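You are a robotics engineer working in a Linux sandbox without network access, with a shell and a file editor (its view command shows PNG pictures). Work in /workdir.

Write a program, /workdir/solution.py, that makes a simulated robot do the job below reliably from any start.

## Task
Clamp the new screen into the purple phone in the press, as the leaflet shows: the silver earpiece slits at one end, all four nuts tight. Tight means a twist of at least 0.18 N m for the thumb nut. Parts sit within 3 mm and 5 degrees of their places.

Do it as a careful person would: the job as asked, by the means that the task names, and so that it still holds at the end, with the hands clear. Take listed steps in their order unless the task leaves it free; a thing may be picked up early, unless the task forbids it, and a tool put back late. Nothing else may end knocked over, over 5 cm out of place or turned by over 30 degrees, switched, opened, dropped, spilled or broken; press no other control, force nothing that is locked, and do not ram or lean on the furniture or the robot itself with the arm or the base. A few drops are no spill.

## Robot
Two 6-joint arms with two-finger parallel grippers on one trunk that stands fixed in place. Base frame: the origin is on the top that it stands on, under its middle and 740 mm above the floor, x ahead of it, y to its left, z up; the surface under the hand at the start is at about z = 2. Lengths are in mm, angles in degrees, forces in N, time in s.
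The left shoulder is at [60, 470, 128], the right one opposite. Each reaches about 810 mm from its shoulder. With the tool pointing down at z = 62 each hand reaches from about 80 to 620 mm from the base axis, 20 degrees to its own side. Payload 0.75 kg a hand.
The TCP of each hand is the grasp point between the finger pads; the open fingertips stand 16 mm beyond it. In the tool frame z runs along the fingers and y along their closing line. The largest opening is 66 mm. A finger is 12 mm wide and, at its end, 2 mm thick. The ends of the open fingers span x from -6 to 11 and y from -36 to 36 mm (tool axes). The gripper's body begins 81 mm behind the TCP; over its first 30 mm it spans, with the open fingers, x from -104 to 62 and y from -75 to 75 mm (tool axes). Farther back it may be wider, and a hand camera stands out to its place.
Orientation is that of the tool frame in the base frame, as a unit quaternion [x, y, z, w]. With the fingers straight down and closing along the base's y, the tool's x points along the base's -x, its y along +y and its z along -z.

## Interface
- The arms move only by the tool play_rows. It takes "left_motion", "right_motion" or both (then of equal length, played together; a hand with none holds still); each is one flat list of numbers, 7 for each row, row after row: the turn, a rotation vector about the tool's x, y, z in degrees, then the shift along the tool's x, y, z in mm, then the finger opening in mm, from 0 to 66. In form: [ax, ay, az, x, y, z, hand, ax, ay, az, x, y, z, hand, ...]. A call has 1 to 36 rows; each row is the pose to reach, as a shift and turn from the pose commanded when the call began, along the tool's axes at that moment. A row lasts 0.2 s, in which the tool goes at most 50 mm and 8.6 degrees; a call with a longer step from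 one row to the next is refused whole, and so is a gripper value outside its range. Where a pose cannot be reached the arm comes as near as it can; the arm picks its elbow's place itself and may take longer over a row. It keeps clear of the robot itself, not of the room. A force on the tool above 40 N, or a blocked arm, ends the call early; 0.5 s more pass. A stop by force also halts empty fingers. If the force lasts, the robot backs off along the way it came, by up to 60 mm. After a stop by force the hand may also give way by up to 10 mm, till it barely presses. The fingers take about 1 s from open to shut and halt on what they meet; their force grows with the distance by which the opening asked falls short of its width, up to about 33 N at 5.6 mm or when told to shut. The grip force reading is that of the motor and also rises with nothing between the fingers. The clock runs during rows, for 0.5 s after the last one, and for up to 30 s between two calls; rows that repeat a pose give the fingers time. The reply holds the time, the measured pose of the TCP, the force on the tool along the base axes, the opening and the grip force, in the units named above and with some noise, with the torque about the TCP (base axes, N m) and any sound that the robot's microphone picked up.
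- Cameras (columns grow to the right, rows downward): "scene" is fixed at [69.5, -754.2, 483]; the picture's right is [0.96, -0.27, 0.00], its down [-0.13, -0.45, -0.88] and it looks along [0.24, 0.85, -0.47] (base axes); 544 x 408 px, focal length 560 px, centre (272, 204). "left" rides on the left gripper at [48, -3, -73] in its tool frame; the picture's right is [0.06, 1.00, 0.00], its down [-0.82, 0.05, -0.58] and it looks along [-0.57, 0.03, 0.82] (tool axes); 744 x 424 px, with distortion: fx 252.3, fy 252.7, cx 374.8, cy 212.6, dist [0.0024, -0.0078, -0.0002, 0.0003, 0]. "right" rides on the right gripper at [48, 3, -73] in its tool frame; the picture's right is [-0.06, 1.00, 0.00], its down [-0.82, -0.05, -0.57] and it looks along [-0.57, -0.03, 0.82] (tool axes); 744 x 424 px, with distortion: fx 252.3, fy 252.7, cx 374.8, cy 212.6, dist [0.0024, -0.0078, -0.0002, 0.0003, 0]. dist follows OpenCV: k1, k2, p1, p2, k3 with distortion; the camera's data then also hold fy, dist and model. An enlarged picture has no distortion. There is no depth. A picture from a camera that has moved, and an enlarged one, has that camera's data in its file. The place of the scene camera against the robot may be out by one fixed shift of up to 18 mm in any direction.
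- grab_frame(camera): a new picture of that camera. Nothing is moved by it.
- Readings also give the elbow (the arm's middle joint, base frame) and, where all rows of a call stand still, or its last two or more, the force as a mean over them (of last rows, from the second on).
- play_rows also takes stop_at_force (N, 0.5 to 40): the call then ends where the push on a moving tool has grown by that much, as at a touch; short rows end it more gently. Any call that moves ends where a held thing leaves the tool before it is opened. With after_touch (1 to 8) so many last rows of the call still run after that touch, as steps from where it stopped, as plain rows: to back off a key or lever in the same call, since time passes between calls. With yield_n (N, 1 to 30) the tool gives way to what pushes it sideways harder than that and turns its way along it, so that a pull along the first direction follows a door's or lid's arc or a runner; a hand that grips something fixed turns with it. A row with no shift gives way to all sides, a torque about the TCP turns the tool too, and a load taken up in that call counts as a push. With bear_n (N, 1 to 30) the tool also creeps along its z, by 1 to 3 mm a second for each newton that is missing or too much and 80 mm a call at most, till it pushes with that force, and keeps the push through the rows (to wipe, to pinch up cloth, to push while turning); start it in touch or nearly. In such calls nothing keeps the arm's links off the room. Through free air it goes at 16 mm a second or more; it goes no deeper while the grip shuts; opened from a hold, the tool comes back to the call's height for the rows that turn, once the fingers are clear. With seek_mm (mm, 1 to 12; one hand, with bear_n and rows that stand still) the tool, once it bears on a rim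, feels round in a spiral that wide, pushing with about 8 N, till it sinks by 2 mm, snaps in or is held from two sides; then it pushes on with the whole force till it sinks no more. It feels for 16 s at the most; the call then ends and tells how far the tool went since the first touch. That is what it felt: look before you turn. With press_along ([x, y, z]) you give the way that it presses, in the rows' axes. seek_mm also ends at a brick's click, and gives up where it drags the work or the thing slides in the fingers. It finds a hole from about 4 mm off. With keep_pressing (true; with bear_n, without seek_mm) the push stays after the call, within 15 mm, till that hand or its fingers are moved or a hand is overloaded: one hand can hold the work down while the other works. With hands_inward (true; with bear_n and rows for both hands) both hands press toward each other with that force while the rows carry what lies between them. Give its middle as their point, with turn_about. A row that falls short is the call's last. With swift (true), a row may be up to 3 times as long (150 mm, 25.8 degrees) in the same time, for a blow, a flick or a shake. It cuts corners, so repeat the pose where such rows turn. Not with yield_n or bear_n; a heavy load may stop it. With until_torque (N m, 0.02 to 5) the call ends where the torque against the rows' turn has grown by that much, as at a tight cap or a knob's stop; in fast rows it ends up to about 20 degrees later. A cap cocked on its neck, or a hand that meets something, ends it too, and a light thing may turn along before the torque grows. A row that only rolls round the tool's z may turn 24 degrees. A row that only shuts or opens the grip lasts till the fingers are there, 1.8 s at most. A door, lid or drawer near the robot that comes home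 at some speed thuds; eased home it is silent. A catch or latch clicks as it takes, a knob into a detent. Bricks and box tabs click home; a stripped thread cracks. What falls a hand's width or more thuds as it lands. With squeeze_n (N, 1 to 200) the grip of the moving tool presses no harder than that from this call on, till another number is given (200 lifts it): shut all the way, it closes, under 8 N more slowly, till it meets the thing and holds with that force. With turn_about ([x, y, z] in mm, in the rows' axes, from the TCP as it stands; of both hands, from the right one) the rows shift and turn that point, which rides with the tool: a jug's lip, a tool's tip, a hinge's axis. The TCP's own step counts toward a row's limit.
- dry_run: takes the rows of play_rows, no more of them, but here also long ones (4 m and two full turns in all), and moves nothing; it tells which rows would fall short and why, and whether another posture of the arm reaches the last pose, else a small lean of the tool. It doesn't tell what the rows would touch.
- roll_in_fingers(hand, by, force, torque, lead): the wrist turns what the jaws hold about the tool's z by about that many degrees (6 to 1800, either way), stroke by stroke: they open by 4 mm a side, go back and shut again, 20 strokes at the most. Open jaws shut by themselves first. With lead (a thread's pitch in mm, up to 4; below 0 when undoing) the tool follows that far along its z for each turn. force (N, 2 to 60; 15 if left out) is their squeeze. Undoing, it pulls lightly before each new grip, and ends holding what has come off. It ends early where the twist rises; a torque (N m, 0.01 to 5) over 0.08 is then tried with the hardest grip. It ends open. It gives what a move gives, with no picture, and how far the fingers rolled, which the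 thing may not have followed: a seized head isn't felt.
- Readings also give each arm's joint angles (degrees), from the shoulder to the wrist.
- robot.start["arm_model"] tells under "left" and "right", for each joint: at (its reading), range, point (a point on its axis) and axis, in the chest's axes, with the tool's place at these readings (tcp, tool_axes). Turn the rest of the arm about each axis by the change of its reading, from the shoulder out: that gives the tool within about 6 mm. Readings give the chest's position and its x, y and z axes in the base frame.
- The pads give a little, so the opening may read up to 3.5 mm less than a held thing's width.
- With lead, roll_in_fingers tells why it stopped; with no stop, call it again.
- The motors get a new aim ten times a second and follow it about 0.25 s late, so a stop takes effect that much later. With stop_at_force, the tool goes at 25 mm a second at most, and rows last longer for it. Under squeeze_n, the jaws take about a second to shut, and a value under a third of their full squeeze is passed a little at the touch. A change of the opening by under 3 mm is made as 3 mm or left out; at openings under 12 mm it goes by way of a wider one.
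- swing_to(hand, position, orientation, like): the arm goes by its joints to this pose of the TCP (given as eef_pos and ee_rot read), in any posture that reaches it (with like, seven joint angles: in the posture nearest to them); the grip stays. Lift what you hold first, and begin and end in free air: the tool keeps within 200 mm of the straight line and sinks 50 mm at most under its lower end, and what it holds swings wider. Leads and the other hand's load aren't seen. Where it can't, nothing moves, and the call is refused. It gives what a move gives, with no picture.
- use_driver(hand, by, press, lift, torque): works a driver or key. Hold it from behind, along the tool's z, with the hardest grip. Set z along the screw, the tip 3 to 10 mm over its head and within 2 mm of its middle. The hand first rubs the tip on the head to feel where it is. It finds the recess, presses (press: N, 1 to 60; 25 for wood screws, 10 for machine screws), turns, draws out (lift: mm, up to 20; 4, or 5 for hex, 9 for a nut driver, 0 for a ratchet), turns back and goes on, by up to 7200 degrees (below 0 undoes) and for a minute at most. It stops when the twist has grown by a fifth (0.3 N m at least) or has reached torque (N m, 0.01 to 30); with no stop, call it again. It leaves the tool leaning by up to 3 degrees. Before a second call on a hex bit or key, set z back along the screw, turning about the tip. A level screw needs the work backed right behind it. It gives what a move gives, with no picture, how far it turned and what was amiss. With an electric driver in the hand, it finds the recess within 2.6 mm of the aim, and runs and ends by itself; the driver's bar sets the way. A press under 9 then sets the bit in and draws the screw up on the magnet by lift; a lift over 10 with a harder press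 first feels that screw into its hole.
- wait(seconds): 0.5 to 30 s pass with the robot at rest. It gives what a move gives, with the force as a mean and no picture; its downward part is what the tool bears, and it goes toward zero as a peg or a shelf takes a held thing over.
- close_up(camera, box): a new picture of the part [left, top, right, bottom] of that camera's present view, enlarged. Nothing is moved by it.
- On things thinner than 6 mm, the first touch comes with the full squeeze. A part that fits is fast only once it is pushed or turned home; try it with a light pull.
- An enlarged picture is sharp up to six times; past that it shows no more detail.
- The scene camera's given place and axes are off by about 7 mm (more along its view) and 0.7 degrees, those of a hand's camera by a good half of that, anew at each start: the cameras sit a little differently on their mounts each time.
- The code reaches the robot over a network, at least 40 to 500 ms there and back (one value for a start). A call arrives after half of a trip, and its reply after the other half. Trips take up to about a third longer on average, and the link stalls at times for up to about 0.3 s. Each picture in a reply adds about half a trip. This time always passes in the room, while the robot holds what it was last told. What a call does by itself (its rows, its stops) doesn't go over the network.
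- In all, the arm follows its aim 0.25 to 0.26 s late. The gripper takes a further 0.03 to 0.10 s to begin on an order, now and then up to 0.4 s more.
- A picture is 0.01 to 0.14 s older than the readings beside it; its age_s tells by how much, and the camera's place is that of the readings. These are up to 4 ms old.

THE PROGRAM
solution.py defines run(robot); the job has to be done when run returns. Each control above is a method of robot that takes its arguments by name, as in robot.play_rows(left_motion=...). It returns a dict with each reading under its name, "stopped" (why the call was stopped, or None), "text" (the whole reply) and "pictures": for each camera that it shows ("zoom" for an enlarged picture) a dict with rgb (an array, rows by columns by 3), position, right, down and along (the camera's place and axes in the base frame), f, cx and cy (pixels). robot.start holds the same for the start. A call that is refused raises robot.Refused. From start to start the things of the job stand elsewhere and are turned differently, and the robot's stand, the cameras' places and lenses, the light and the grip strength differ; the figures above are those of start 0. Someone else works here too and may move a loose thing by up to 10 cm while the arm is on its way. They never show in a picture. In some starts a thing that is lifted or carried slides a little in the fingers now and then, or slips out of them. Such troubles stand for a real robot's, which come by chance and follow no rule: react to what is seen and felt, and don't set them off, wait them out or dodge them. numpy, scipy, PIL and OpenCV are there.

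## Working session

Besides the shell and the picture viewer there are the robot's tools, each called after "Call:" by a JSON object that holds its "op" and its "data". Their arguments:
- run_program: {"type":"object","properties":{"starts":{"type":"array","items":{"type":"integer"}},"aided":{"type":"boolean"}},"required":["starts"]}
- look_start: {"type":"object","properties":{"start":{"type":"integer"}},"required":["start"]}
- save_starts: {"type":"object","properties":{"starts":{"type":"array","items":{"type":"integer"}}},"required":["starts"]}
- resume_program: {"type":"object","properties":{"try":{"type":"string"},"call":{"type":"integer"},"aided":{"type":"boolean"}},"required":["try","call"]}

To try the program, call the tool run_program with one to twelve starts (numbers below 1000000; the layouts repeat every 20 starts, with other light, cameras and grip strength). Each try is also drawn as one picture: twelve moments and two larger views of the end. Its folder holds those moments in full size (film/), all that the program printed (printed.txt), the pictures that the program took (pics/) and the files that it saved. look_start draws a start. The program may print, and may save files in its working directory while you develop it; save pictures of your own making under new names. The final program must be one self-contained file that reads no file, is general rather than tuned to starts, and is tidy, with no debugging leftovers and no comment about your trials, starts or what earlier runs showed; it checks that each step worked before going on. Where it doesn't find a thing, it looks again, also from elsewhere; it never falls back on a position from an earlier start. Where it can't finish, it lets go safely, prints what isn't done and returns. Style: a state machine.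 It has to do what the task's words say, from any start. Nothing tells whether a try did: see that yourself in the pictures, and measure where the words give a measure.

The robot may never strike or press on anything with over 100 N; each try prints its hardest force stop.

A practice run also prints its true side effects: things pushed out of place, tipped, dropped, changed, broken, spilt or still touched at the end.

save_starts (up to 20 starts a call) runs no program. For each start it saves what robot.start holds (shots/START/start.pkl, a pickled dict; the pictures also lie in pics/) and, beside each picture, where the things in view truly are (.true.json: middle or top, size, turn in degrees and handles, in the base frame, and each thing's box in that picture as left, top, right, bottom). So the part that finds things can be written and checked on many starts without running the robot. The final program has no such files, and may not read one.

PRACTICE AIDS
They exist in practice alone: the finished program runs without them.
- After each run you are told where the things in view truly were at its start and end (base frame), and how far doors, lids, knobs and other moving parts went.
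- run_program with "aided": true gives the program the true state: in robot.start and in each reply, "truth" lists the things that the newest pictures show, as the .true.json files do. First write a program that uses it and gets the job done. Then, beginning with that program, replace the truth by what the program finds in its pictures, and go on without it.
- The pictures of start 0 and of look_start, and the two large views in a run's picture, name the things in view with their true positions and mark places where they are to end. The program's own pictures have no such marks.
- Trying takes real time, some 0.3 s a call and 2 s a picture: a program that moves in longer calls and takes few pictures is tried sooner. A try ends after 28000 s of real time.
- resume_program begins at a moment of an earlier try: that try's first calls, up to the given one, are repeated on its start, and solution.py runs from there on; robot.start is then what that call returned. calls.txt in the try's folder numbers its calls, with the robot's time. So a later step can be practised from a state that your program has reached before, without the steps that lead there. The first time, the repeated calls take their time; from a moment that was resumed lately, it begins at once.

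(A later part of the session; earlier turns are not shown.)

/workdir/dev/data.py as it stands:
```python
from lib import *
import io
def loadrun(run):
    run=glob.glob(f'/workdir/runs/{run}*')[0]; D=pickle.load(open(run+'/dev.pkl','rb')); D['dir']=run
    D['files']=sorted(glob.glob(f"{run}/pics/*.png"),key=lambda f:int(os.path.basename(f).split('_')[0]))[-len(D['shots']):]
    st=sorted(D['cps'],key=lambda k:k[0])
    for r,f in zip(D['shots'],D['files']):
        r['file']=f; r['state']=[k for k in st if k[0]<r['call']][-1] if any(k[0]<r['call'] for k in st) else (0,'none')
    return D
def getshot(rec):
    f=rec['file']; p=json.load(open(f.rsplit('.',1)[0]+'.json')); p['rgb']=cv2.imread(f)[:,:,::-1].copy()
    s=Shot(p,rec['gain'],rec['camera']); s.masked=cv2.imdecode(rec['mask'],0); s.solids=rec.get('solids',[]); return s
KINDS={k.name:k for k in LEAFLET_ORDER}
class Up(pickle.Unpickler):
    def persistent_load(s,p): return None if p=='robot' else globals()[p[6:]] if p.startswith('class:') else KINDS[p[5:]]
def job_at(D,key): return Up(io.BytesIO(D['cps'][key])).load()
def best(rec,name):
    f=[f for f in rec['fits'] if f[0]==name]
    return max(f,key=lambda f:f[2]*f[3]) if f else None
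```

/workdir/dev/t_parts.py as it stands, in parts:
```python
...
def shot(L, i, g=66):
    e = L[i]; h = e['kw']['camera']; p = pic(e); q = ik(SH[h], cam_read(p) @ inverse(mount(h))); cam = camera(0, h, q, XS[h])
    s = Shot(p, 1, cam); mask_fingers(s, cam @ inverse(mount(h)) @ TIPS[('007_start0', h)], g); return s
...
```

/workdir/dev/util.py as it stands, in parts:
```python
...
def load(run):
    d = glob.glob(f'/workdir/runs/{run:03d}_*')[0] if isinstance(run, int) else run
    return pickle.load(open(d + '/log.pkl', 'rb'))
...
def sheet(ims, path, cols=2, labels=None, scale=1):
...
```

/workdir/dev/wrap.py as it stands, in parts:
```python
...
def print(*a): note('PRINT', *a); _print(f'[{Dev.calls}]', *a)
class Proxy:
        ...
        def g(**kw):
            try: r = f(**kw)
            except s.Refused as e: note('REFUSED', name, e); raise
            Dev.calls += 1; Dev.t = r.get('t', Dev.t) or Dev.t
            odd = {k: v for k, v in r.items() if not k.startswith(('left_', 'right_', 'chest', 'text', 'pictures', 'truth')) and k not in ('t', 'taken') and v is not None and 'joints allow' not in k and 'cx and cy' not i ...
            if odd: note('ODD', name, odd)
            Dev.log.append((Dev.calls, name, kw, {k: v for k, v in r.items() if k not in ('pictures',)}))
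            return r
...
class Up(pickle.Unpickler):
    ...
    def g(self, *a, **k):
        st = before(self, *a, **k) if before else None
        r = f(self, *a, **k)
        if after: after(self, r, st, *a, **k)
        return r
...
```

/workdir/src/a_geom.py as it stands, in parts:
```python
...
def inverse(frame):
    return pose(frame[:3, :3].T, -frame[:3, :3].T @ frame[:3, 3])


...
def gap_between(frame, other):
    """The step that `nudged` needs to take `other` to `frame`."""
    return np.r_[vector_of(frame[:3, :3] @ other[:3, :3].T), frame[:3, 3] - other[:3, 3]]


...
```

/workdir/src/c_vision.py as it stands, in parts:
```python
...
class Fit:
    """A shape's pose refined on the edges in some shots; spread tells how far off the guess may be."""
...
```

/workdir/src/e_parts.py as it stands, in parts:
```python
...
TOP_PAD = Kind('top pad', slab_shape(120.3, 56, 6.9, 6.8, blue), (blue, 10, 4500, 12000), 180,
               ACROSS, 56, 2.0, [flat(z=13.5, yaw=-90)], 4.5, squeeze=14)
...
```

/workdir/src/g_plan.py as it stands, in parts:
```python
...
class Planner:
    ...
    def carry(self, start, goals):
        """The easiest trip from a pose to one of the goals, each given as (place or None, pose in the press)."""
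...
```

```bash
cd /workdir/dev && cat v.py && python3 v.py 026_start22 250 257 261 269 && grep -n "fingers" ../runs/026_start22/notes.txt | awk -F'[][ ]' '$2>=246 && $2<=270' | cut -c1-120; cat ../src/c_vision.py
```

```text
"""v.py RUN call call ... : sheet of the pictures with fits drawn"""
from lib import *
import io
run=glob.glob(f'/workdir/runs/{sys.argv[1]}*')[0]
D=pickle.load(open(run+'/dev.pkl','rb'))
def getshot(run,rec,D=None):
    D=D or globals()['D']
    fs=sorted(glob.glob(f"{run}/pics/*.png"),key=lambda f:int(os.path.basename(f).split('_')[0])); f=fs[[r['call'] for r in D['shots']].index(rec['call'])-len(D['shots'])]
    p=json.load(open(f.rsplit('.',1)[0]+'.json')); p['rgb']=cv2.imread(f)[:,:,::-1].copy()
    s=Shot(p,rec['gain'],rec['camera']); s.masked=cv2.imdecode(rec['mask'],0); s.solids=rec.get('solids',[]); return s
SH={k.name:k.shape for k in LEAFLET_ORDER}; SH['press']=PRESS
if __name__=='__main__':
    ims=[];lab=[]
    raw='raw' in sys.argv
    for c in [int(a) for a in sys.argv[2:] if a.isdigit()]:
        rec=next(r for r in D['shots'] if r['call']==c); s=getshot(run,rec)
        best={}
        for n,fr,q,cnt,*_ in rec['fits']:
            if n in SH and (n not in best or q*cnt>best[n][0]): best[n]=(q*cnt,fr,q)
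        ims.append(np.clip(s.image,0,255).astype(np.uint8) if raw else drawn(s,[(SH[n],b[1]) for n,b in best.items()])); lab.append(f"{c} "+' '.join(f'{n} {b[2]:.2f}' for n,b in best.items()))
    sheet(ims,'/workdir/tmp/a.png',min(2,len(ims)),lab)
312:[254 371]   fingers (0,) {'squeeze_n': 14} w 54.1 grip 11.9
327:[267 389]   fingers (64,) {} w 64.0 grip 0.1
# ---------------------------------------------------------------------------------------------
# Pictures, and fitting shapes to them
# ---------------------------------------------------------------------------------------------

class Shot:
    """One picture, white-balanced and free of distortion, with the camera's pose in the world."""

    def __init__(self, picture, gain, camera):
        self.f, self.centre = picture['f'], np.array([picture['cx'], picture['cy']])
        rgb = picture['rgb']
        if picture.get('dist') is not None:
            lens = np.array([[self.f, 0, picture['cx']], [0, picture['fy'], picture['cy']], [0, 0, 1]])
            ideal = lens.copy()
            ideal[1, 1] = self.f
            rgb = cv2.undistort(rgb, lens, np.array(picture['dist'], float), None, ideal)
        self.image = cv2.GaussianBlur(rgb.astype(np.float32) * np.float32(gain), (0, 0), 0.7)
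        self.size = np.array(rgb.shape[1::-1])
        self.camera = camera
        self.masked = np.zeros(rgb.shape[:2], np.uint8)
        self.solids = []

    @property
    def eye(self):
        return self.camera[:3, 3]

    def pixels(self, points):
        local = apply(inverse(self.camera), points)
        return self.f * local[..., :2] / np.maximum(local[..., 2:], 1.0) + self.centre

    def on_level(self, pixels, height):
        rays = np.c_[(np.atleast_2d(pixels) - self.centre) / self.f, np.ones(len(np.atleast_2d(pixels)))]
        rays = rays @ self.camera[:3, :3].T
        return self.eye + rays * ((height - self.eye[2]) / np.minimum(rays[:, 2], -1e-3))[:, None]

    def mask(self, corners):
        cv2.fillPoly(self.masked, [np.round(np.clip(corners, -2e4, 2e4)).astype(np.int32)], 1)

    def shows(self, points, margin=4):
        """Which of the points lie in the picture, behind neither a finger nor a known solid."""
        pixels = self.pixels(points)
        shown = ((pixels >= margin) & (pixels < self.size - margin - 1)).all(1)
        column, row = np.round(np.clip(pixels, 0, self.size - 1)).astype(int).T
        return shown & (self.masked[row, column] == 0) & ~hidden(points, self.eye, self.solids)

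    def colours(self, pixels):
        pixels = np.clip(pixels, -1e3, 1e4).astype(np.float32)
        grid = pixels.reshape(len(pixels), -1, 2)
        found = cv2.remap(self.image, grid[..., 0], grid[..., 1], cv2.INTER_LINEAR, borderMode=cv2.BORDER_REPLICATE)
        return found.reshape(*pixels.shape[:-1], 3)

    def from_above(self, middle, half, grain):
        """The level of `middle` seen from straight above, half cells of grain mm to each side of it.

        Returns the picture and which of its cells are known; columns follow x and rows follow y.
        """
        cells = (np.arange(2 * half + 1) - half) * grain
        x, y = np.meshgrid(middle[0] + cells, middle[1] + cells)
        points = np.dstack([x, y, np.full_like(x, middle[2])])
        pixels = self.pixels(points).astype(np.float32).clip(-1e3, 1e4)
        span = grain * self.f / max(apply(inverse(self.camera), middle)[2], 50.0)
        source = cv2.GaussianBlur(self.image, (0, 0), 0.4 * span) if span > 1.5 else self.image
        view = cv2.remap(source, pixels[..., 0], pixels[..., 1], cv2.INTER_LINEAR, borderMode=cv2.BORDER_REPLICATE)
        unknown = cv2.remap(self.masked, pixels[..., 0], pixels[..., 1], cv2.INTER_NEAREST, borderValue=1)
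        return view, (unknown == 0) & (apply(inverse(self.camera), points)[..., 2] > 1)


EDGE_CONTRAST = 12.0


def hidden(points, eye, solids):
    """Which points lie behind one of the convex solids, each given as (normals, offsets)."""
    result = np.zeros(len(points), bool)
    sight = eye - points
    start = points + 0.3 * unit(sight)
    for normals, offsets in solids:
        room, rate = offsets - start @ normals.T, sight @ normals.T
        reach = room / np.where(np.abs(rate) < 1e-9, 1e-9, rate)
        enter = np.where(rate < 0, reach, 0).max(1).clip(0)
        leave = np.where(rate >= 0, reach, 1).min(1).clip(None, 1)
        result |= enter < leave
    return result


class Trace:
    """The edge points of a shape that a shot should show when the shape has a given pose."""

    def __init__(self, shot, shape, frame):
        eye = apply(inverse(frame), shot.eye)
        keep = shape.visible_from(eye)
        keep[keep] = shot.shows(apply(frame, shape.points[keep]))
        self.shot, self.points, self.line = shot, shape.points[keep], shape.line[keep]
        self.group, self.tint = shape.group[keep], shape.tint
        self.pixels = shot.pixels(apply(frame, self.points))
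        along = unit(shot.pixels(apply(frame, self.points + 0.05 * shape.tangents[keep])) - self.pixels)
        self.normals = np.c_[along[:, 1], -along[:, 0]]

    def search(self, reach):
        """Looks across each edge point for the nearest clear edge or bright line."""
        count = len(self.points)
        self.offset, self.found = np.zeros(count), np.zeros(count, bool)
        if not count:
            return self
        steps = np.arange(-reach - 3, reach + 4)
        along = np.c_[-self.normals[:, 1], self.normals[:, 0]]
        across = self.pixels[:, None] + self.normals[:, None] * steps[:, None]
        profile = sum(self.shot.colours(across + side * along[:, None]) for side in (-1.5, 0, 1.5)) / 3
        grey = profile.mean(2)
        response = np.where(self.line[:, None], 2 * grey[:, 2:-2] - grey[:, :-4] - grey[:, 4:],
                            np.linalg.norm(profile[:, 1:-3] - profile[:, 3:-1], axis=2)).clip(0)
        if self.tint:
            response *= self.tint(profile[:, 4:], profile[:, :-4]) | (self.group != 'top')[:, None]
        before, here, after = response[:, :-2], response[:, 1:-1], response[:, 2:]
        steps = steps[3:-3]
        merit = here / (here + 2 * EDGE_CONTRAST) * np.exp(-0.5 * (steps / (0.9 * reach)) ** 2)
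        best = np.argmax(merit * ((here >= before) & (here >= after)), 1)
        a, b, c = (values[np.arange(count), best] for values in (before, here, after))
        self.offset = steps[best] + np.clip(0.5 * (a - c) / np.minimum(a - 2 * b + c, -1e-6), -1, 1)
        self.found = (b > 0.5 * EDGE_CONTRAST) & (b >= a) & (b >= c)
        return self

    def equations(self, frame):
        """Misfit in pixels of each found edge, and its change with a step of the frame."""
        shot, normals = self.shot, self.normals[self.found]
        arms = self.points[self.found] @ frame[:3, :3].T
        local = apply(inverse(shot.camera), arms + frame[:3, 3])
        depth = np.maximum(local[:, 2:], 1.0)
        ideal = local[:, :2] / depth
        misfit = ((shot.f * ideal + shot.centre - self.pixels[self.found]) * normals).sum(1) - self.offset[self.found]
        slope = np.c_[normals, -(normals * ideal).sum(1)] * shot.f / depth @ shot.camera[:3, :3].T
        return misfit, np.c_[np.radians(np.cross(arms, slope)), slope]


class Fit:
    """A shape's pose refined on the edges in some shots; spread tells how far off the guess may be."""

    def __init__(self, shots, shape, guess, spread, start=None, reaches=(8, 4, 2)):
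        self.frame = guess if start is None else start
        prior = np.diag(1 / np.asarray(spread, float) ** 2)
        for reach in reaches:
            traces = [Trace(shot, shape, self.frame).search(reach) for shot in shots]
            for sweep in range(4):
                misfit, slopes = (np.concatenate(part) for part in zip(*(t.equations(self.frame) for t in traces)))
                weight = 1 / (1 + (misfit / max(reach / (1.5 + sweep), 0.5)) ** 2) ** 2
                self.information = slopes.T @ (weight[:, None] * slopes)
                pull = slopes.T @ (weight * misfit) + prior @ gap_between(self.frame, guess)
                self.frame = nudged(self.frame, -np.linalg.solve(self.information + prior, pull))
        traces = [Trace(shot, shape, self.frame).search(2) for shot in shots]
        self.good = np.concatenate([t.found & (np.abs(t.offset) < 1.0) for t in traces])
        self.group = np.concatenate([t.group for t in traces])
        self.count = int(self.good.sum())
        self.quality = self.count / max(len(self.good), 12)
        self.merit = self.count * self.quality
        self.spread = np.sqrt(np.diag(np.linalg.inv(self.information + prior)))

    def share(self, group):
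        chosen = self.group == group
        return self.good[chosen].sum() / max(chosen.sum(), 1)


def match(shot, shape, guesses, radius, grain):
    """Slides each guessed pose level, by up to radius in steps of grain, to where its edges show best.

    Returns (score, pose) for each guess, the best first.
    """
    middle = apply(guesses[0], shape.middle)
    span = int(np.ceil(radius / grain))
    half = int(1.3 * shape.radius / grain) + span + 4
    view, known = shot.from_above(middle, half, grain)
    known = cv2.erode(known.astype(np.uint8), np.ones((3, 3), np.uint8))
    du, dv = (cv2.Sobel(view, cv2.CV_32F, *order) / 4 for order in ((1, 0), (0, 1)))
    uu, vv, uv = (du * du).sum(2), (dv * dv).sum(2), (du * dv).sum(2)
    slopes = np.dstack([uu - vv, 2 * uv]) * (known / (uu + vv + EDGE_CONTRAST ** 2))[..., None]
    slopes, known = (np.lib.stride_tricks.sliding_window_view(a, (2 * span + 1,) * 2, (0, 1)) for a in (slopes, known))

    def on_level(points):
        sight = points - shot.eye
        return (shot.eye + sight * ((middle[2] - shot.eye[2]) / sight[:, 2:]))[:, :2]

    results = []
    for guess in guesses:
        keep = shape.visible_from(apply(inverse(guess), shot.eye)) & ~shape.line
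        keep[keep] = ~hidden(apply(guess, shape.points[keep]), shot.eye, shot.solids)
        spots = on_level(apply(guess, shape.points[keep]))
        along = unit(on_level(apply(guess, shape.points[keep] + 0.05 * shape.tangents[keep])) - spots)
        column, row = (np.round((spots - middle[:2]) / grain).astype(int) + half - span).clip(0, 2 * (half - span)).T
        doubled = np.c_[along[:, 1] ** 2 - along[:, 0] ** 2, -2 * along[:, 0] * along[:, 1]].astype(np.float32)
        votes = np.einsum('nk,nkij->nij', doubled, slopes[row, column]).clip(0)
        scores = (votes ** 2).sum(0) / (0.7 * known[row, column].sum(0) + 0.3 * len(row) + 1)
        best = np.unravel_index(np.argmax(scores), scores.shape)
        stretch = (apply(guess, shape.middle)[2] - shot.eye[2]) / (middle[2] - shot.eye[2])
        results.append((scores[best], flat(*((np.array(best[::-1]) - span) * grain * stretch)) @ guess))
    return sorted(results, key=lambda result: -result[0])
```

View /workdir/tmp/a.png

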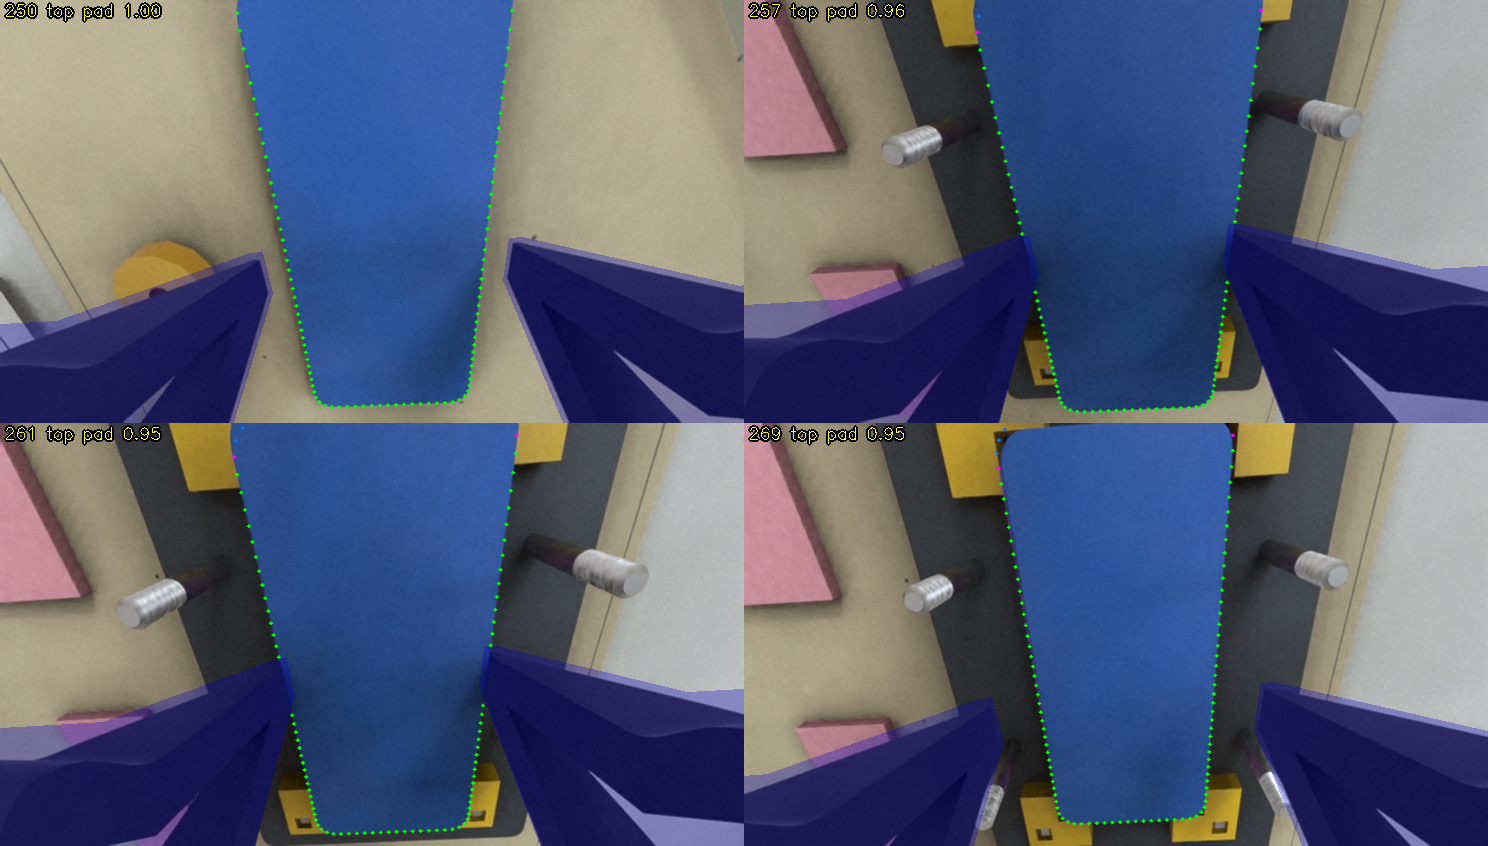

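```bash
cd /workdir/dev && cat > t_squash.py <<'E'
from data import *
import copy
np.set_printoptions(precision=1,suppress=True,linewidth=200)
for s in range(20,32):
    D=loadrun(f'026_start{s}'); W={c:r for c,n,k,r in D['log']}
    for name in ('base pad','top pad'):
        kind=KINDS[name]
        rec=next((r for r in D['shots'] if r['state'][1]=='align' and best(r,name)),None)
        if not rec: continue
        f=best(rec,name); guess=[x for x in rec['fits'] if x[0]==name][0][4]; shot=getshot(rec); shot.solids=[]
        w=W[rec['call']][rec['arm']+'_grip_width']; out=f'{s} {name} w{w}'
        for width in (kind.width,w+0.5,w):
            sh=copy.copy(kind.shape); sh.points=sh.points*(1,width/kind.width,1)
            fit=Fit([shot],sh,guess,(2,2,2,2,2,2)); g=inverse(guess)@fit.frame
            out+=f' | q{fit.quality:.2f} {g[:3,3]}'
        print(out)
E
python3 t_squash.py
```

```text
Traceback (most recent call last):
  File "/workdir/dev/t_squash.py", line 11, in <module>
    w=W[rec['call']][rec['arm']+'_grip_width']; out=f'{s} {name} w{w}'
      ~~~~~~~~~~~~~~^^^^^^^^^^^^^^^^^^^^^^^^^^
KeyError: 'left_grip_width'
```

```bash
cd /workdir/dev && sed -i "s/w=W\[rec\['call'\]\]/w=W[rec['call']-1]/" t_squash.py && python3 t_squash.py
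```

```text
20 base pad w58.1 | q1.00 [-0.4  0.   0.3] | q1.00 [-1.   0.   0.8] | q0.99 [-2.   0.   1.5]
20 top pad w53.7 | q0.86 [ 3.2 -0.2 -2.3] | q0.99 [-0.1 -0.2  0.4] | q0.99 [-1.1 -0.1  1.2]
21 base pad w58.2 | q1.00 [0.3 0.1 0.1] | q0.99 [-0.1  0.   0.4] | q0.99 [-1.2  0.   1.2]
21 top pad w54.0 | q0.96 [-0.3  0.1 -1.3] | q1.00 [2.3 0.1 1. ] | q0.99 [3.2 0.1 1.8]
22 base pad w58.4 | q1.00 [ 0.7 -0.   0. ] | q1.00 [ 0.5 -0.   0.2] | q0.99 [-0.3 -0.1  0.9]
22 top pad w53.8 | q0.96 [ 2.8 -0.2 -2. ] | q0.99 [-0.2 -0.2  0.7] | q1.00 [-1.2 -0.2  1.5]
23 base pad w58.2 | q1.00 [ 0.8 -0.   0.2] | q1.00 [ 0.3 -0.1  0.7] | q1.00 [-0.6 -0.1  1.4]
24 base pad w58.3 | q1.00 [-0.8  0.   0.3] | q1.00 [-1.1  0.   0.5] | q1.00 [-2.   0.   1.2]
24 top pad w54.1 | q0.80 [ 1.3 -0.2 -1.1] | q0.99 [ 0.7 -0.1  0. ] | q0.97 [-0.3 -0.1  0.6]
25 base pad w58.4 | q1.00 [ 0.9 -0.1  0. ] | q1.00 [ 1.1 -0.1  0.2] | q1.00 [ 2.1 -0.1  0.9]
25 top pad w54.0 | q0.95 [ 2.5 -0.1 -1.8] | q0.99 [-0.2 -0.   0.5] | q0.99 [-1.2 -0.   1.3]
26 base pad w58.1 | q1.00 [-1.  -0.1 -0.1] | q1.00 [-0.3 -0.   0.5] | q1.00 [ 0.6 -0.   1.2]
26 top pad w54.2 | q0.89 [ 0.7  0.2 -0.9] | q0.94 [0.7 0.1 0.3] | q0.83 [ 0.8 -0.   0.8]
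27 base pad w58.2 | q1.00 [-0.1  0.  -0. ] | q1.00 [-0.7  0.   0.4] | q1.00 [-1.6 -0.   1.1]
27 top pad w53.8 | q0.99 [ 3.8 -0.1 -1.6] | q0.99 [0.4 0.  0.6] | q1.00 [-0.6  0.1  1.2]
28 base pad w58.1 | q1.00 [-0.4  0.1 -0.1] | q0.99 [-1.   0.1  0.4] | q0.98 [-2.   0.   1.1]
28 top pad w53.8 | q0.75 [-0.6 -0.5 -1.3] | q1.00 [-0.6 -0.1  0.3] | q0.81 [-0.6  0.   0.8]
29 base pad w58.3 | q1.00 [1.5 0.  0.4] | q1.00 [1.9 0.  0.7] | q1.00 [2.8 0.  1.4]
29 top pad w54.0 | q1.00 [ 2.  -0.1 -1.6] | q1.00 [-0.7 -0.1  0.5] | q1.00 [-1.6 -0.   1.2]
30 base pad w58.2 | q1.00 [-0.4  0.   0.4] | q1.00 [-1.   0.   0.8] | q1.00 [-1.8 -0.   1.4]
30 top pad w54.0 | q1.00 [ 2.5 -0.1 -2.3] | q1.00 [-0.1 -0.   0. ] | q0.99 [-0.9 -0.   0.8]
31 base pad w58.3 | q1.00 [-1.   0.   0.1] | q1.00 [-0.6  0.   0.4] | q0.99 [0.3 0.  1.1]
31 top pad w54.0 | q0.96 [-1.9  0.3 -1. ] | q1.00 [1.4 0.1 0.6] | q0.99 [2.4 0.  1.1]
```

```bash
cd /workdir && for s in 21 23 25; do echo == $s; cat runs/026_start$s/printed.txt | cut -c1-170 | tail -14; done
```

```text
== 21
[292] The top pad does not sit well.
[328] Setback in align: the pressure plate is not seen in the fingers
[333] Setback in align: the pressure plate is not seen in the fingers
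[338] Setback in align: the pressure plate is not seen in the fingers
[343] Setback in align: the pressure plate is not seen in the fingers
[487] Setback in bring: the right arm was stopped: stopped in row 5 (right hand): the held thing left the tool; the commanded pose is now the measured one
[489] The thumb nut is not where it should be.
[813] Not done: 1 x thumb nut to place, 4 x thumb nut to tighten.
calls 813 sim 1495 real 2388 cpu 93
== 23
[226] Setback in bring: the left arm was stopped: stopped in row 27 (left hand): the held thing left the tool; the commanded pose is now the measured one
[228] The phone is not where it should be.
[298] Not done: 1 x phone to place, 1 x screen to place, 1 x top pad to place, 1 x pressure plate to place, 4 x spacer to place, 4 x thumb nut to place, 4 x thumb nut to 
calls 298 sim 572 real 980 cpu 79
== 25
[133] The corner stop is not where it should be.
[444] The thumb nut is not where it should be.
[520] Not done: 1 x thumb nut to place, 4 x thumb nut to tighten.
calls 520 sim 952 real 1640 cpu 29
```

```bash
cd /workdir && for s in 20 22 24 26 27 28 29 30 31; do echo == $s; grep -v "no hold\|top pad does not" runs/026_start$s/printed.txt | cut -c1-150 | grep -v "^calls"; done
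```

```text
== 20
[411] The spacer is not where it should be.
[1233] Done: the screen is clamped and all four nuts are tight.
== 22
[570] Setback in bring: the right arm was stopped: stopped in row 4 (right hand): the held thing left the tool; the commanded pose is now the measured
[572] The thumb nut is not where it should be.
[614] Setback in align: the right arm cannot reach a pose
[625] Setback in align: the right arm cannot reach a pose
[630] Setback in align: the right arm cannot reach a pose
[635] Setback in align: the right arm cannot reach a pose
[1060] Done: the screen is clamped and all four nuts are tight.
== 24
[209] Setback in bring: the left arm was stopped: stopped in row 7 (left hand): the held thing left the tool; the commanded pose is now the measured o
[211] The phone is not where it should be.
[235] Setback in align: the left arm was stopped: stopped in row 5 (left hand): the held thing left the tool; the commanded pose is now the measured o
[239] The phone is not where it should be.
[1030] Not done: 3 x thumb nut to tighten.
== 26
[114] Setback in insert: the corner stop does not go in
[189] Setback in insert: the corner stop does not go in
[275] Setback in bring: the left arm was stopped: stopped in row 17 (left hand): the held thing left the tool; the commanded pose is now the measured 
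[277] The phone is not where it should be.
[656] Setback in insert: the thumb nut does not go in
[673] Setback in insert: the thumb nut does not go in
[1132] Done: the screen is clamped and all four nuts are tight.
== 27
[336] The spacer is not where it should be.
[1021] Not done: 1 x thumb nut to tighten.
== 28
[268] The screen does not sit well.
[277] Setback in grasp: the fingers did not close on the screen
[497] Setback in insert: the pressure plate does not go in
[649] Setback in insert: the thumb nut does not go in
[1136] Done: the screen is clamped and all four nuts are tight.
== 29
[1178] Not done: 1 x thumb nut to tighten.
== 30
[180] Setback in insert: the corner stop does not go in
[1519] Not done: 2 x thumb nut to tighten.
== 31
[555] Setback in align: the right arm cannot reach a pose
[564] Setback in align: the press is not seen where it stood
[569] Setback in align: the right arm cannot reach a pose
[574] Setback in align: the right arm cannot reach a pose
[1269] Not done: 2 x thumb nut to tighten.
```

```bash
cd /workdir && awk -F'[][ ]' '$2>=478 && $2<=500' runs/026_start21/notes.txt | grep -v "  press\|ODD" | cut -c1-150 | awk '!/locate/ || /q(0\.[4-9]|1)/' | head -30; ls runs/026_start21/film; python3 - <<'E'
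import pickle
D=pickle.load(open('/workdir/runs/026_start21/dev.pkl','rb'))
print([ (r['call'],r['arm'][0],len(r['fits'])) for r in D['shots'] if 486<r['call']<520])
E
```

```text
[478 751]   locate thumb nut q0.97 n105 [ 253.56 -142.39    2.33] gap [-0.23  0.17 -0.23 -0.63 -0.51 -0.74] tilt 0.1
[479 753]   move r 2 to [ 254.4 -140.    26.1] dq [-0.2  2.5  2.7 -0.1 -5.1  0.3] miss [ 0.02  0.05 -0.08 -1.08  0.13  0.76] F [-1.3, -1.4, -0.8] w 36
[480 753]   locate thumb nut q0.94 n102 [ 254.41 -141.73    2.07] gap [ 0.12 -0.05  0.11  0.85  0.66 -0.26] tilt 0.2
[483 758]   hover 3 miss [ 0.07 -0.06 -0.12 -0.02 -0.78  0.05] trim [ 0.1  -0.02 -0.04 -0.01  0.17 -0.03] F [0.9, 0.7, 2.3]
[483 758] STATE grasp
[484 760]   sink z 5.0 miss [ 0.16 -0.09 -0.09 -0.18 -0.57 -0.03] F [1.1, 1.8, 2.1] w 36.9
[485 762]   fingers (0,) {'squeeze_n': 20} w 24.9 grip 20.0
[486 764]   move r 4 to [ 256.4 -139.    24.8] dq [ 0.  -2.1 -1.3  0.   3.4 -0. ] miss [ 0.08 -0.07  0.06  0.78  1.17 -0.  ] F [2.3, 3.1, -0.9] w 24.9
[486 764] STATE bring
[487 766] PRINT Setback in bring: the right arm was stopped: stopped in row 5 (right hand): the held thing left the tool; the commanded pose is now th
[487 766] STATE recover
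[488 767]   fingers (0,) {} w 0.0 grip 16.5
[489 768]   fingers (37.0,) {} w 36.9 grip 0.1
[489 768] STATE seek
[489 768] PRINT The thumb nut is not where it should be.
[491 772]   move r 7 to [ 231.2 -171.8  227.1] dq [  0.6 -10.4  -8.8  -0.3  19.6  -9.6] miss [-0.34  0.33  0.03 -0.25 -0.87 -2.91] F [0.8, 1.4, -1.8] 
[493 772]   locate corner stop q0.45 n22 [183.37 -64.88   2.3 ] gap [  3.34   0.79   1.88 -13.81   7.03  -0.7 ] tilt 3.4
[495 779]   move r 19 to [ 284.1 -156.8  231.5] dq [ -5.8   7.5  -9.9  -0.5   1.4 -95.9] miss [-0.09 -0.18  0.25 -2.   -0.66  1.49] F [-3.5, -3.5, -4.
[497 779]   locate corner stop q0.64 n32 [181.83 -65.37   3.3 ] gap [  2.07   1.46   1.23 -13.07   8.39   0.3 ] tilt 2.5
[497 779]   locate corner stop q0.40 n23 [199.77 -77.04  12.36] gap [-8.05 -1.12  5.58  0.41  0.05 -0.64] tilt 8.1
[497 779]   locate corner stop q0.40 n26 [191.74 -72.38  22.33] gap [  2.24  -0.97  -0.51 -12.08   8.04  -0.67] tilt 2.4
[497 779]   locate corner stop q0.42 n20 [ 228.67 -100.15   71.35] gap [  6.26   1.89 -90.42   2.56  -3.08  -1.65] tilt 5.9
[497 779]   locate thumb nut q0.43 n30 [195.85 -79.5   12.87] gap [  5.7    1.82 -11.19   1.65   5.1   -0.13] tilt 6.0
[497 779]   locate thumb nut q0.41 n28 [200.05 -83.24  22.88] gap [  3.94   2.01 -13.59   1.4    4.68  -0.12] tilt 4.4
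[497 779]   locate thumb nut q0.43 n26 [214.07 -93.93  54.  ] gap [-0.68  2.42 -1.92  2.04  3.98  1.  ] tilt 2.5
[497 779]   locate thumb nut q0.41 n24 [218.31 -95.3   62.46] gap [ 3.16 -0.02 -5.52  1.82  5.94 -0.54] tilt 3.2
[498 779] STATE choose
[498 779] STATE survey
[500 791]   move r 19 to [ 360.8 -468.8  240.5] dq [-55.1 -16.2  16.8   1.2  -0.6  95.5] miss [ 0.01 -0.24  0.41  0.81  1.19  2.52] F [-0.2, 0.5, 0.0]
00_0s.png
01_55s.png
02_101s.png
03_169s.png
04_235s.png
05_362s.png
06_500s.png
07_733s.png
08_858s.png
09_1057s.png
10_1239s.png
11_1495s.png
[(492, 'r', 0), (493, 'r', 64), (494, 'r', 8), (496, 'r', 0), (497, 'r', 64), (498, 'r', 8), (502, 'l', 0), (504, 'l', 0), (506, 'l', 0), (509, 'r', 0), (511, 'r', 0), (512, 'r', 64), (514, 'r', 0), (517, 'l', 0), (519, 'l', 0)]
```

```bash
cd /workdir/dev && python3 - <<'E'
from data import *
ims=[]
for s in (21,23,25):
    fs=sorted(glob.glob(f'/workdir/runs/026_start{s}/film/*')); print(fs[-3:])
E
```

```text
['/workdir/runs/026_start21/film/09_1057s.png', '/workdir/runs/026_start21/film/10_1239s.png', '/workdir/runs/026_start21/film/11_1495s.png']
['/workdir/runs/026_start23/film/09_370s.png', '/workdir/runs/026_start23/film/10_468s.png', '/workdir/runs/026_start23/film/11_572s.png']
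['/workdir/runs/026_start25/film/09_711s.png', '/workdir/runs/026_start25/film/10_833s.png', '/workdir/runs/026_start25/film/11_953s.png']
```

```bash
cd /workdir/dev && awk -F'[][ ]' '$2>=432 && $2<=450' ../runs/026_start25/notes.txt | grep -v "  press\|ODD" | cut -c1-170 | awk '!/locate/ || /q(0\.[5-9]|1)/' | head -30; python3 - <<'E'
from data import *
ims=[];lab=[]
for s,cs in ((21,(493,497)),(23,None),(25,None)):
    D=loadrun(f'026_start{s}')
    if cs is None:
        c0={23:228,25:444}[s]; cs=[r['call'] for r in D['shots'] if r['call']>c0][:2]
    for c in cs:
        rec=next(r for r in D['shots'] if r['call']==c); ims.append(np.clip(getshot(rec).image,0,255).astype(np.uint8)); lab.append(f'{s} {c}')
sheet(ims,'/workdir/tmp/a.png',2,lab)
E
```

```text
[432 786]   locate thumb nut q0.95 n77 [205.51  -0.95  70.34] gap [ 0.05  0.02 -0.09  0.01  0.04 -0.04] tilt 0.1
[439 799]   hover 6 miss [ 0.07  0.06 -0.06  0.09  0.28  0.35] trim [ 0.1  -0.03 -0.07  0.    0.12  0.04] F [1.9, 1.2, 2.6]
[439 799] STATE insert
[440 801]   sink z 66.6 miss [ 0.29  0.09 -0.09 -0.08 -0.16  2.82] F [-0.3, -1.2, 6.6] w 23.3
[440 801]   MIS insert thumb nut [0.18 1.32 0.31 0.  ] [-0.09 -0.15  1.32]
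[440 801] STATE release
[441 802]   fingers (33,) {} w 33.4 grip 0.1
[441 802] STATE inspect
[442 804]   move r 4 to [207.7  -1.7  95.4] dq [-0.  -1.2 -3.4 -0.   4.5  0. ] miss [-0.32 -0.    0.02 -0.06 -1.46 -0.81] F [-0.3, -1.2, -1.6] w 33.4
[444 804] STATE seek
[444 804] PRINT The thumb nut is not where it should be.
[445 808]   move r 6 to [195.8 -40.5 227.3] dq [ -0.1  -9.7 -10.3   0.3  19.2 -11.9] miss [-0.33  0.05 -0.35  0.81 -0.68 -2.7 ] F [3.3, 5.5, 0.8] w 13.9
[447 808]   locate corner stop q0.55 n57 [231.26 -23.08  24.87] gap [  -6.59   -3.81 -179.69  -18.61  -26.49    1.87] tilt 4.9
[447 808]   locate corner stop q0.53 n55 [230.19 -24.54  31.95] gap [  -6.13   -3.66 -179.6   -17.44  -25.02   -1.05] tilt 4.6
[447 808]   locate corner stop q0.52 n54 [228.66 -26.57  42.21] gap [  -5.4    -2.8  -179.28  -16.73  -24.12   -0.79] tilt 3.9
[447 808]   locate corner stop q0.52 n54 [226.89 -28.73  53.51] gap [  -4.85   -1.74 -179.28  -16.25  -23.36    0.51] tilt 3.3
[447 808]   locate corner stop q0.51 n53 [225.52 -30.49  62.71] gap [  -3.69   -1.23 -179.52  -15.38  -22.2    -0.29] tilt 2.5
[447 808]   locate corner stop q0.50 n52 [224.19 -32.1   71.04] gap [  -3.41   -0.65 -179.52  -14.46  -20.88   -1.96] tilt 2.2
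[447 808]   locate thumb nut q0.82 n89 [238.42  -9.15  44.66] gap [ 0.35 -0.54  7.43 -4.28 -5.18 21.66] tilt 0.6
[447 808]   locate thumb nut q0.82 n89 [238.3   -9.24  45.05] gap [  0.5   -0.25 -19.27  -2.16  -2.34  12.05] tilt 0.6
[447 808]   locate thumb nut q0.81 n88 [238.25  -9.32  45.26] gap [ 0.3  -0.33  8.98  0.04  0.5   2.26] tilt 0.5
[447 808]   locate thumb nut q0.81 n88 [238.19  -9.39  45.52] gap [ 0.29 -0.3   9.18  2.22  3.35 -7.48] tilt 0.4
[447 808]   locate thumb nut q0.81 n88 [238.14  -9.47  45.77] gap [  0.23  -0.29   8.97   4.41   6.2  -17.23] tilt 0.4
[447 808] STATE choose
[447 808] STATE approach thumb nut right place 2 cost 1.4 lean 0 hand yaw 60
[448 816]   move r 15 to [ 441.  -111.    54.7] dq [-28.9  17.8   4.3  -0.3 -22.5 -57.6] miss [ 0.21 -0.3  -0.24  1.   -0.07  2.74] F [-0.1, 0.1, 0.7] w 37.0
[449 816]   locate thumb nut q0.92 n99 [ 441.3  -113.88    2.56] gap [-0.1   0.11  0.24  0.69  0.02 -0.36] tilt 0.2
[450 818]   move r 2 to [ 441.3 -110.6   27.9] dq [ 0.   1.9  2.4  0.  -3.9 -0.5] miss [ 0.15 -0.09 -0.31  0.62  0.33  2.32] F [-1.5, 0.2, 0.1] w 37.0
```

View /workdir/tmp/a.png

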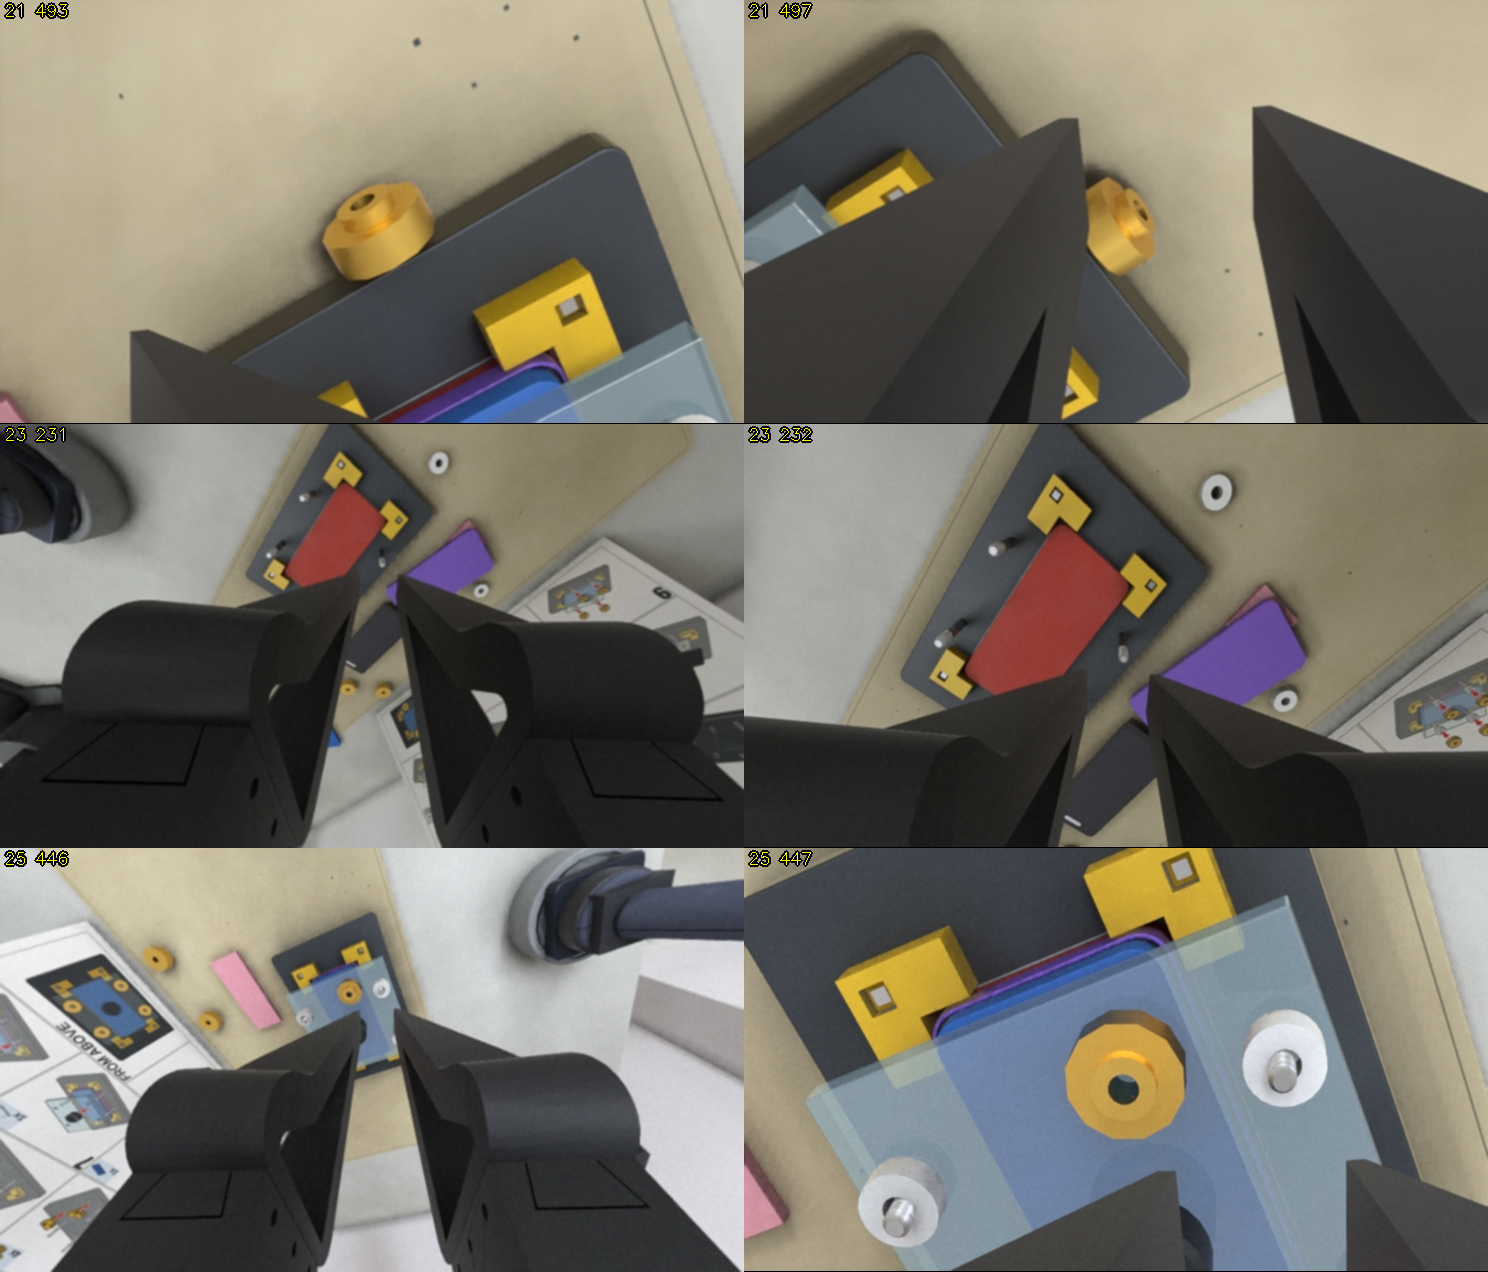

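```bash
cd /workdir/dev && cat > t_slide.py <<'E'
from data import *
np.set_printoptions(precision=1,suppress=True,linewidth=200)
for run in sys.argv[1:]:
    D=loadrun(run); seen=set(); out=[]
    keys=sorted(D['cps'],key=lambda k:k[0])
    for k,k2 in zip(keys,keys[1:]):
        if k[1]=='align':
            a,b=job_at(D,k),job_at(D,k2)
            if b.carry is None: continue
            g=gap_between(inverse(b.carry.grip),inverse(a.carry.grip))
            if np.linalg.norm(g[:3])>2.5 or np.linalg.norm(g[3:])>2 and a.carry.part.kind is not TOP_PAD: out.append(f'{k[0]} {a.carry.part.kind.name} {g}')
    for c,n,kw,r in D['log']:
        if r.get('stopped') and 'left the tool' in r['stopped'] and 'until_torque' not in kw:
            arm='left' if 'left_motion' in kw else 'right'; rows=np.array(kw[arm+'_motion']).reshape(-1,7); i=int(r['stopped'].split('row ')[1].split()[0])
            out.append(f"{c} DROP row {i}/{len(rows)} step {rows[i-1,:6]-rows[i-2,:6]} at {np.array(r[arm+'_eef_pos'])} w {r[arm+'_grip_width']} {[l for l in r['text'].splitlines() if 'sound' in l or 'thud' in l]}")
    print('==',run); [print('   ',o) for o in out]
E
python3 t_slide.py 026_start2{0..9} 026_start3{0,1}
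```

```text
== 026_start20
    168 corner stop [-2.6 -3.7 -1.5  0.8  0.5  0.2]
    624 thumb nut [-0.1 -0.3 -6.5 -2.8 -0.1  0.2]
== 026_start21
    487 DROP row 5/14 step [  0.3   1.1  -1.3 -13.4  25.2   6.8] at [ 256.1 -129.5  129.5] w 0.0 []
== 026_start22
    525 thumb nut [ 0.5  0.7  8.3 -0.6 -0.2  0.1]
    548 thumb nut [-0.1 -0.3  5.4 -0.3  0.1  1.2]
    608 thumb nut [ 0.1 -0.  -7.2 -0.3 -0.1  0.1]
    570 DROP row 4/14 step [  0.    0.    0.3   1.5  -0.6 -23. ] at [ 436.3 -176.5  123.5] w 0.0 []
== 026_start23
    171 corner stop [ 0.5 -3.8 -0.9  0.2  0.   1.6]
    226 DROP row 27/35 step [ 0.8  0.   7.5  6.7 13.7 -0.4] at [286.5 154.9 132.7] w 12.6 []
== 026_start24
    359 spacer [ 0.1 -0.1 -0.9  0.5  0.1  3.1]
    209 DROP row 7/18 step [  0.3   0.3   1.7 -26.5 -13.5   2.6] at [308.7 266.7 135.9] w 3.0 ['heard: thud']
    235 DROP row 5/5 step [-0.   0.  -0.   0.3  0.2  3. ] at [199.3  84.2  49.8] w 0.0 []
== 026_start25
    380 spacer [ 1.5  2.2 -0.2 -0.2 -0.  -1.6]
    457 thumb nut [ 0.1 -0.1 10.1 -2.5 -0.1 -0.1]
    483 thumb nut [ 0.1 -0.4 -8.1  0.8  0.1 -0.3]
== 026_start26
    219 corner stop [ 1.2 -5.4  0.5 -1.   0.1 -0.7]
    501 spacer [ -1.3 -10.3  -0.2  -0.9   0.2   0.1]
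    566 thumb nut [ 0.1  0.  -8.9  0.1  0.1 -0. ]
    659 thumb nut [-0.2  2.5 -7.4  0.4 -0.  -0.2]
    275 DROP row 17/35 step [ 0.5  0.1  6.7  9.7  1.5 -0.7] at [308.4 209.8 136.1] w 24.6 ['heard: thud']
== 026_start27
    449 thumb nut [ 0.4  0.1  9.3  0.9  0.1 -0.5]
    473 thumb nut [ 0.3 -0.6 -9.2 -0.6  0.1 -0.1]
    496 thumb nut [-0.1  0.6 -8.5  0.2 -0.1  0.1]
== 026_start28
    164 corner stop [ 2.7  4.1 -0.3 -0.4  0.1  0.1]
    580 spacer [ -1.1 -11.9  -0.8  -0.1   0.2  -1.1]
    635 thumb nut [ 0.2  0.7 -9.4 -0.7 -0.   0.5]
    725 thumb nut [-0.1  0.3  7.9  0.4  0.2  0.2]
== 026_start29
    480 thumb nut [-0.3  0.4 -6.3  0.3 -0.  -0. ]
    524 thumb nut [-0.  -0.2  7.4 -1.7 -0.  -0.1]
== 026_start30
    88 corner stop [-0.9  3.3  0.   1.5  0.2  1.2]
    603 thumb nut [-0.   1.2  8.7 -1.9  0.  -0. ]
== 026_start31
    173 corner stop [-0.4 -6.7  0.5 -0.3 -0.  -0.1]
    229 phone [-0.3  0.4  0.   0.2 -0.   2.7]
    415 spacer [ 0.2 -0.2  0.6 -1.4  0.1 -4.5]
    496 thumb nut [ 0.2  0.1 -9.  -0.4  0.1  0. ]
    642 thumb nut [-0.1  4.1 -8.  -1.   0.1  1.2]
```

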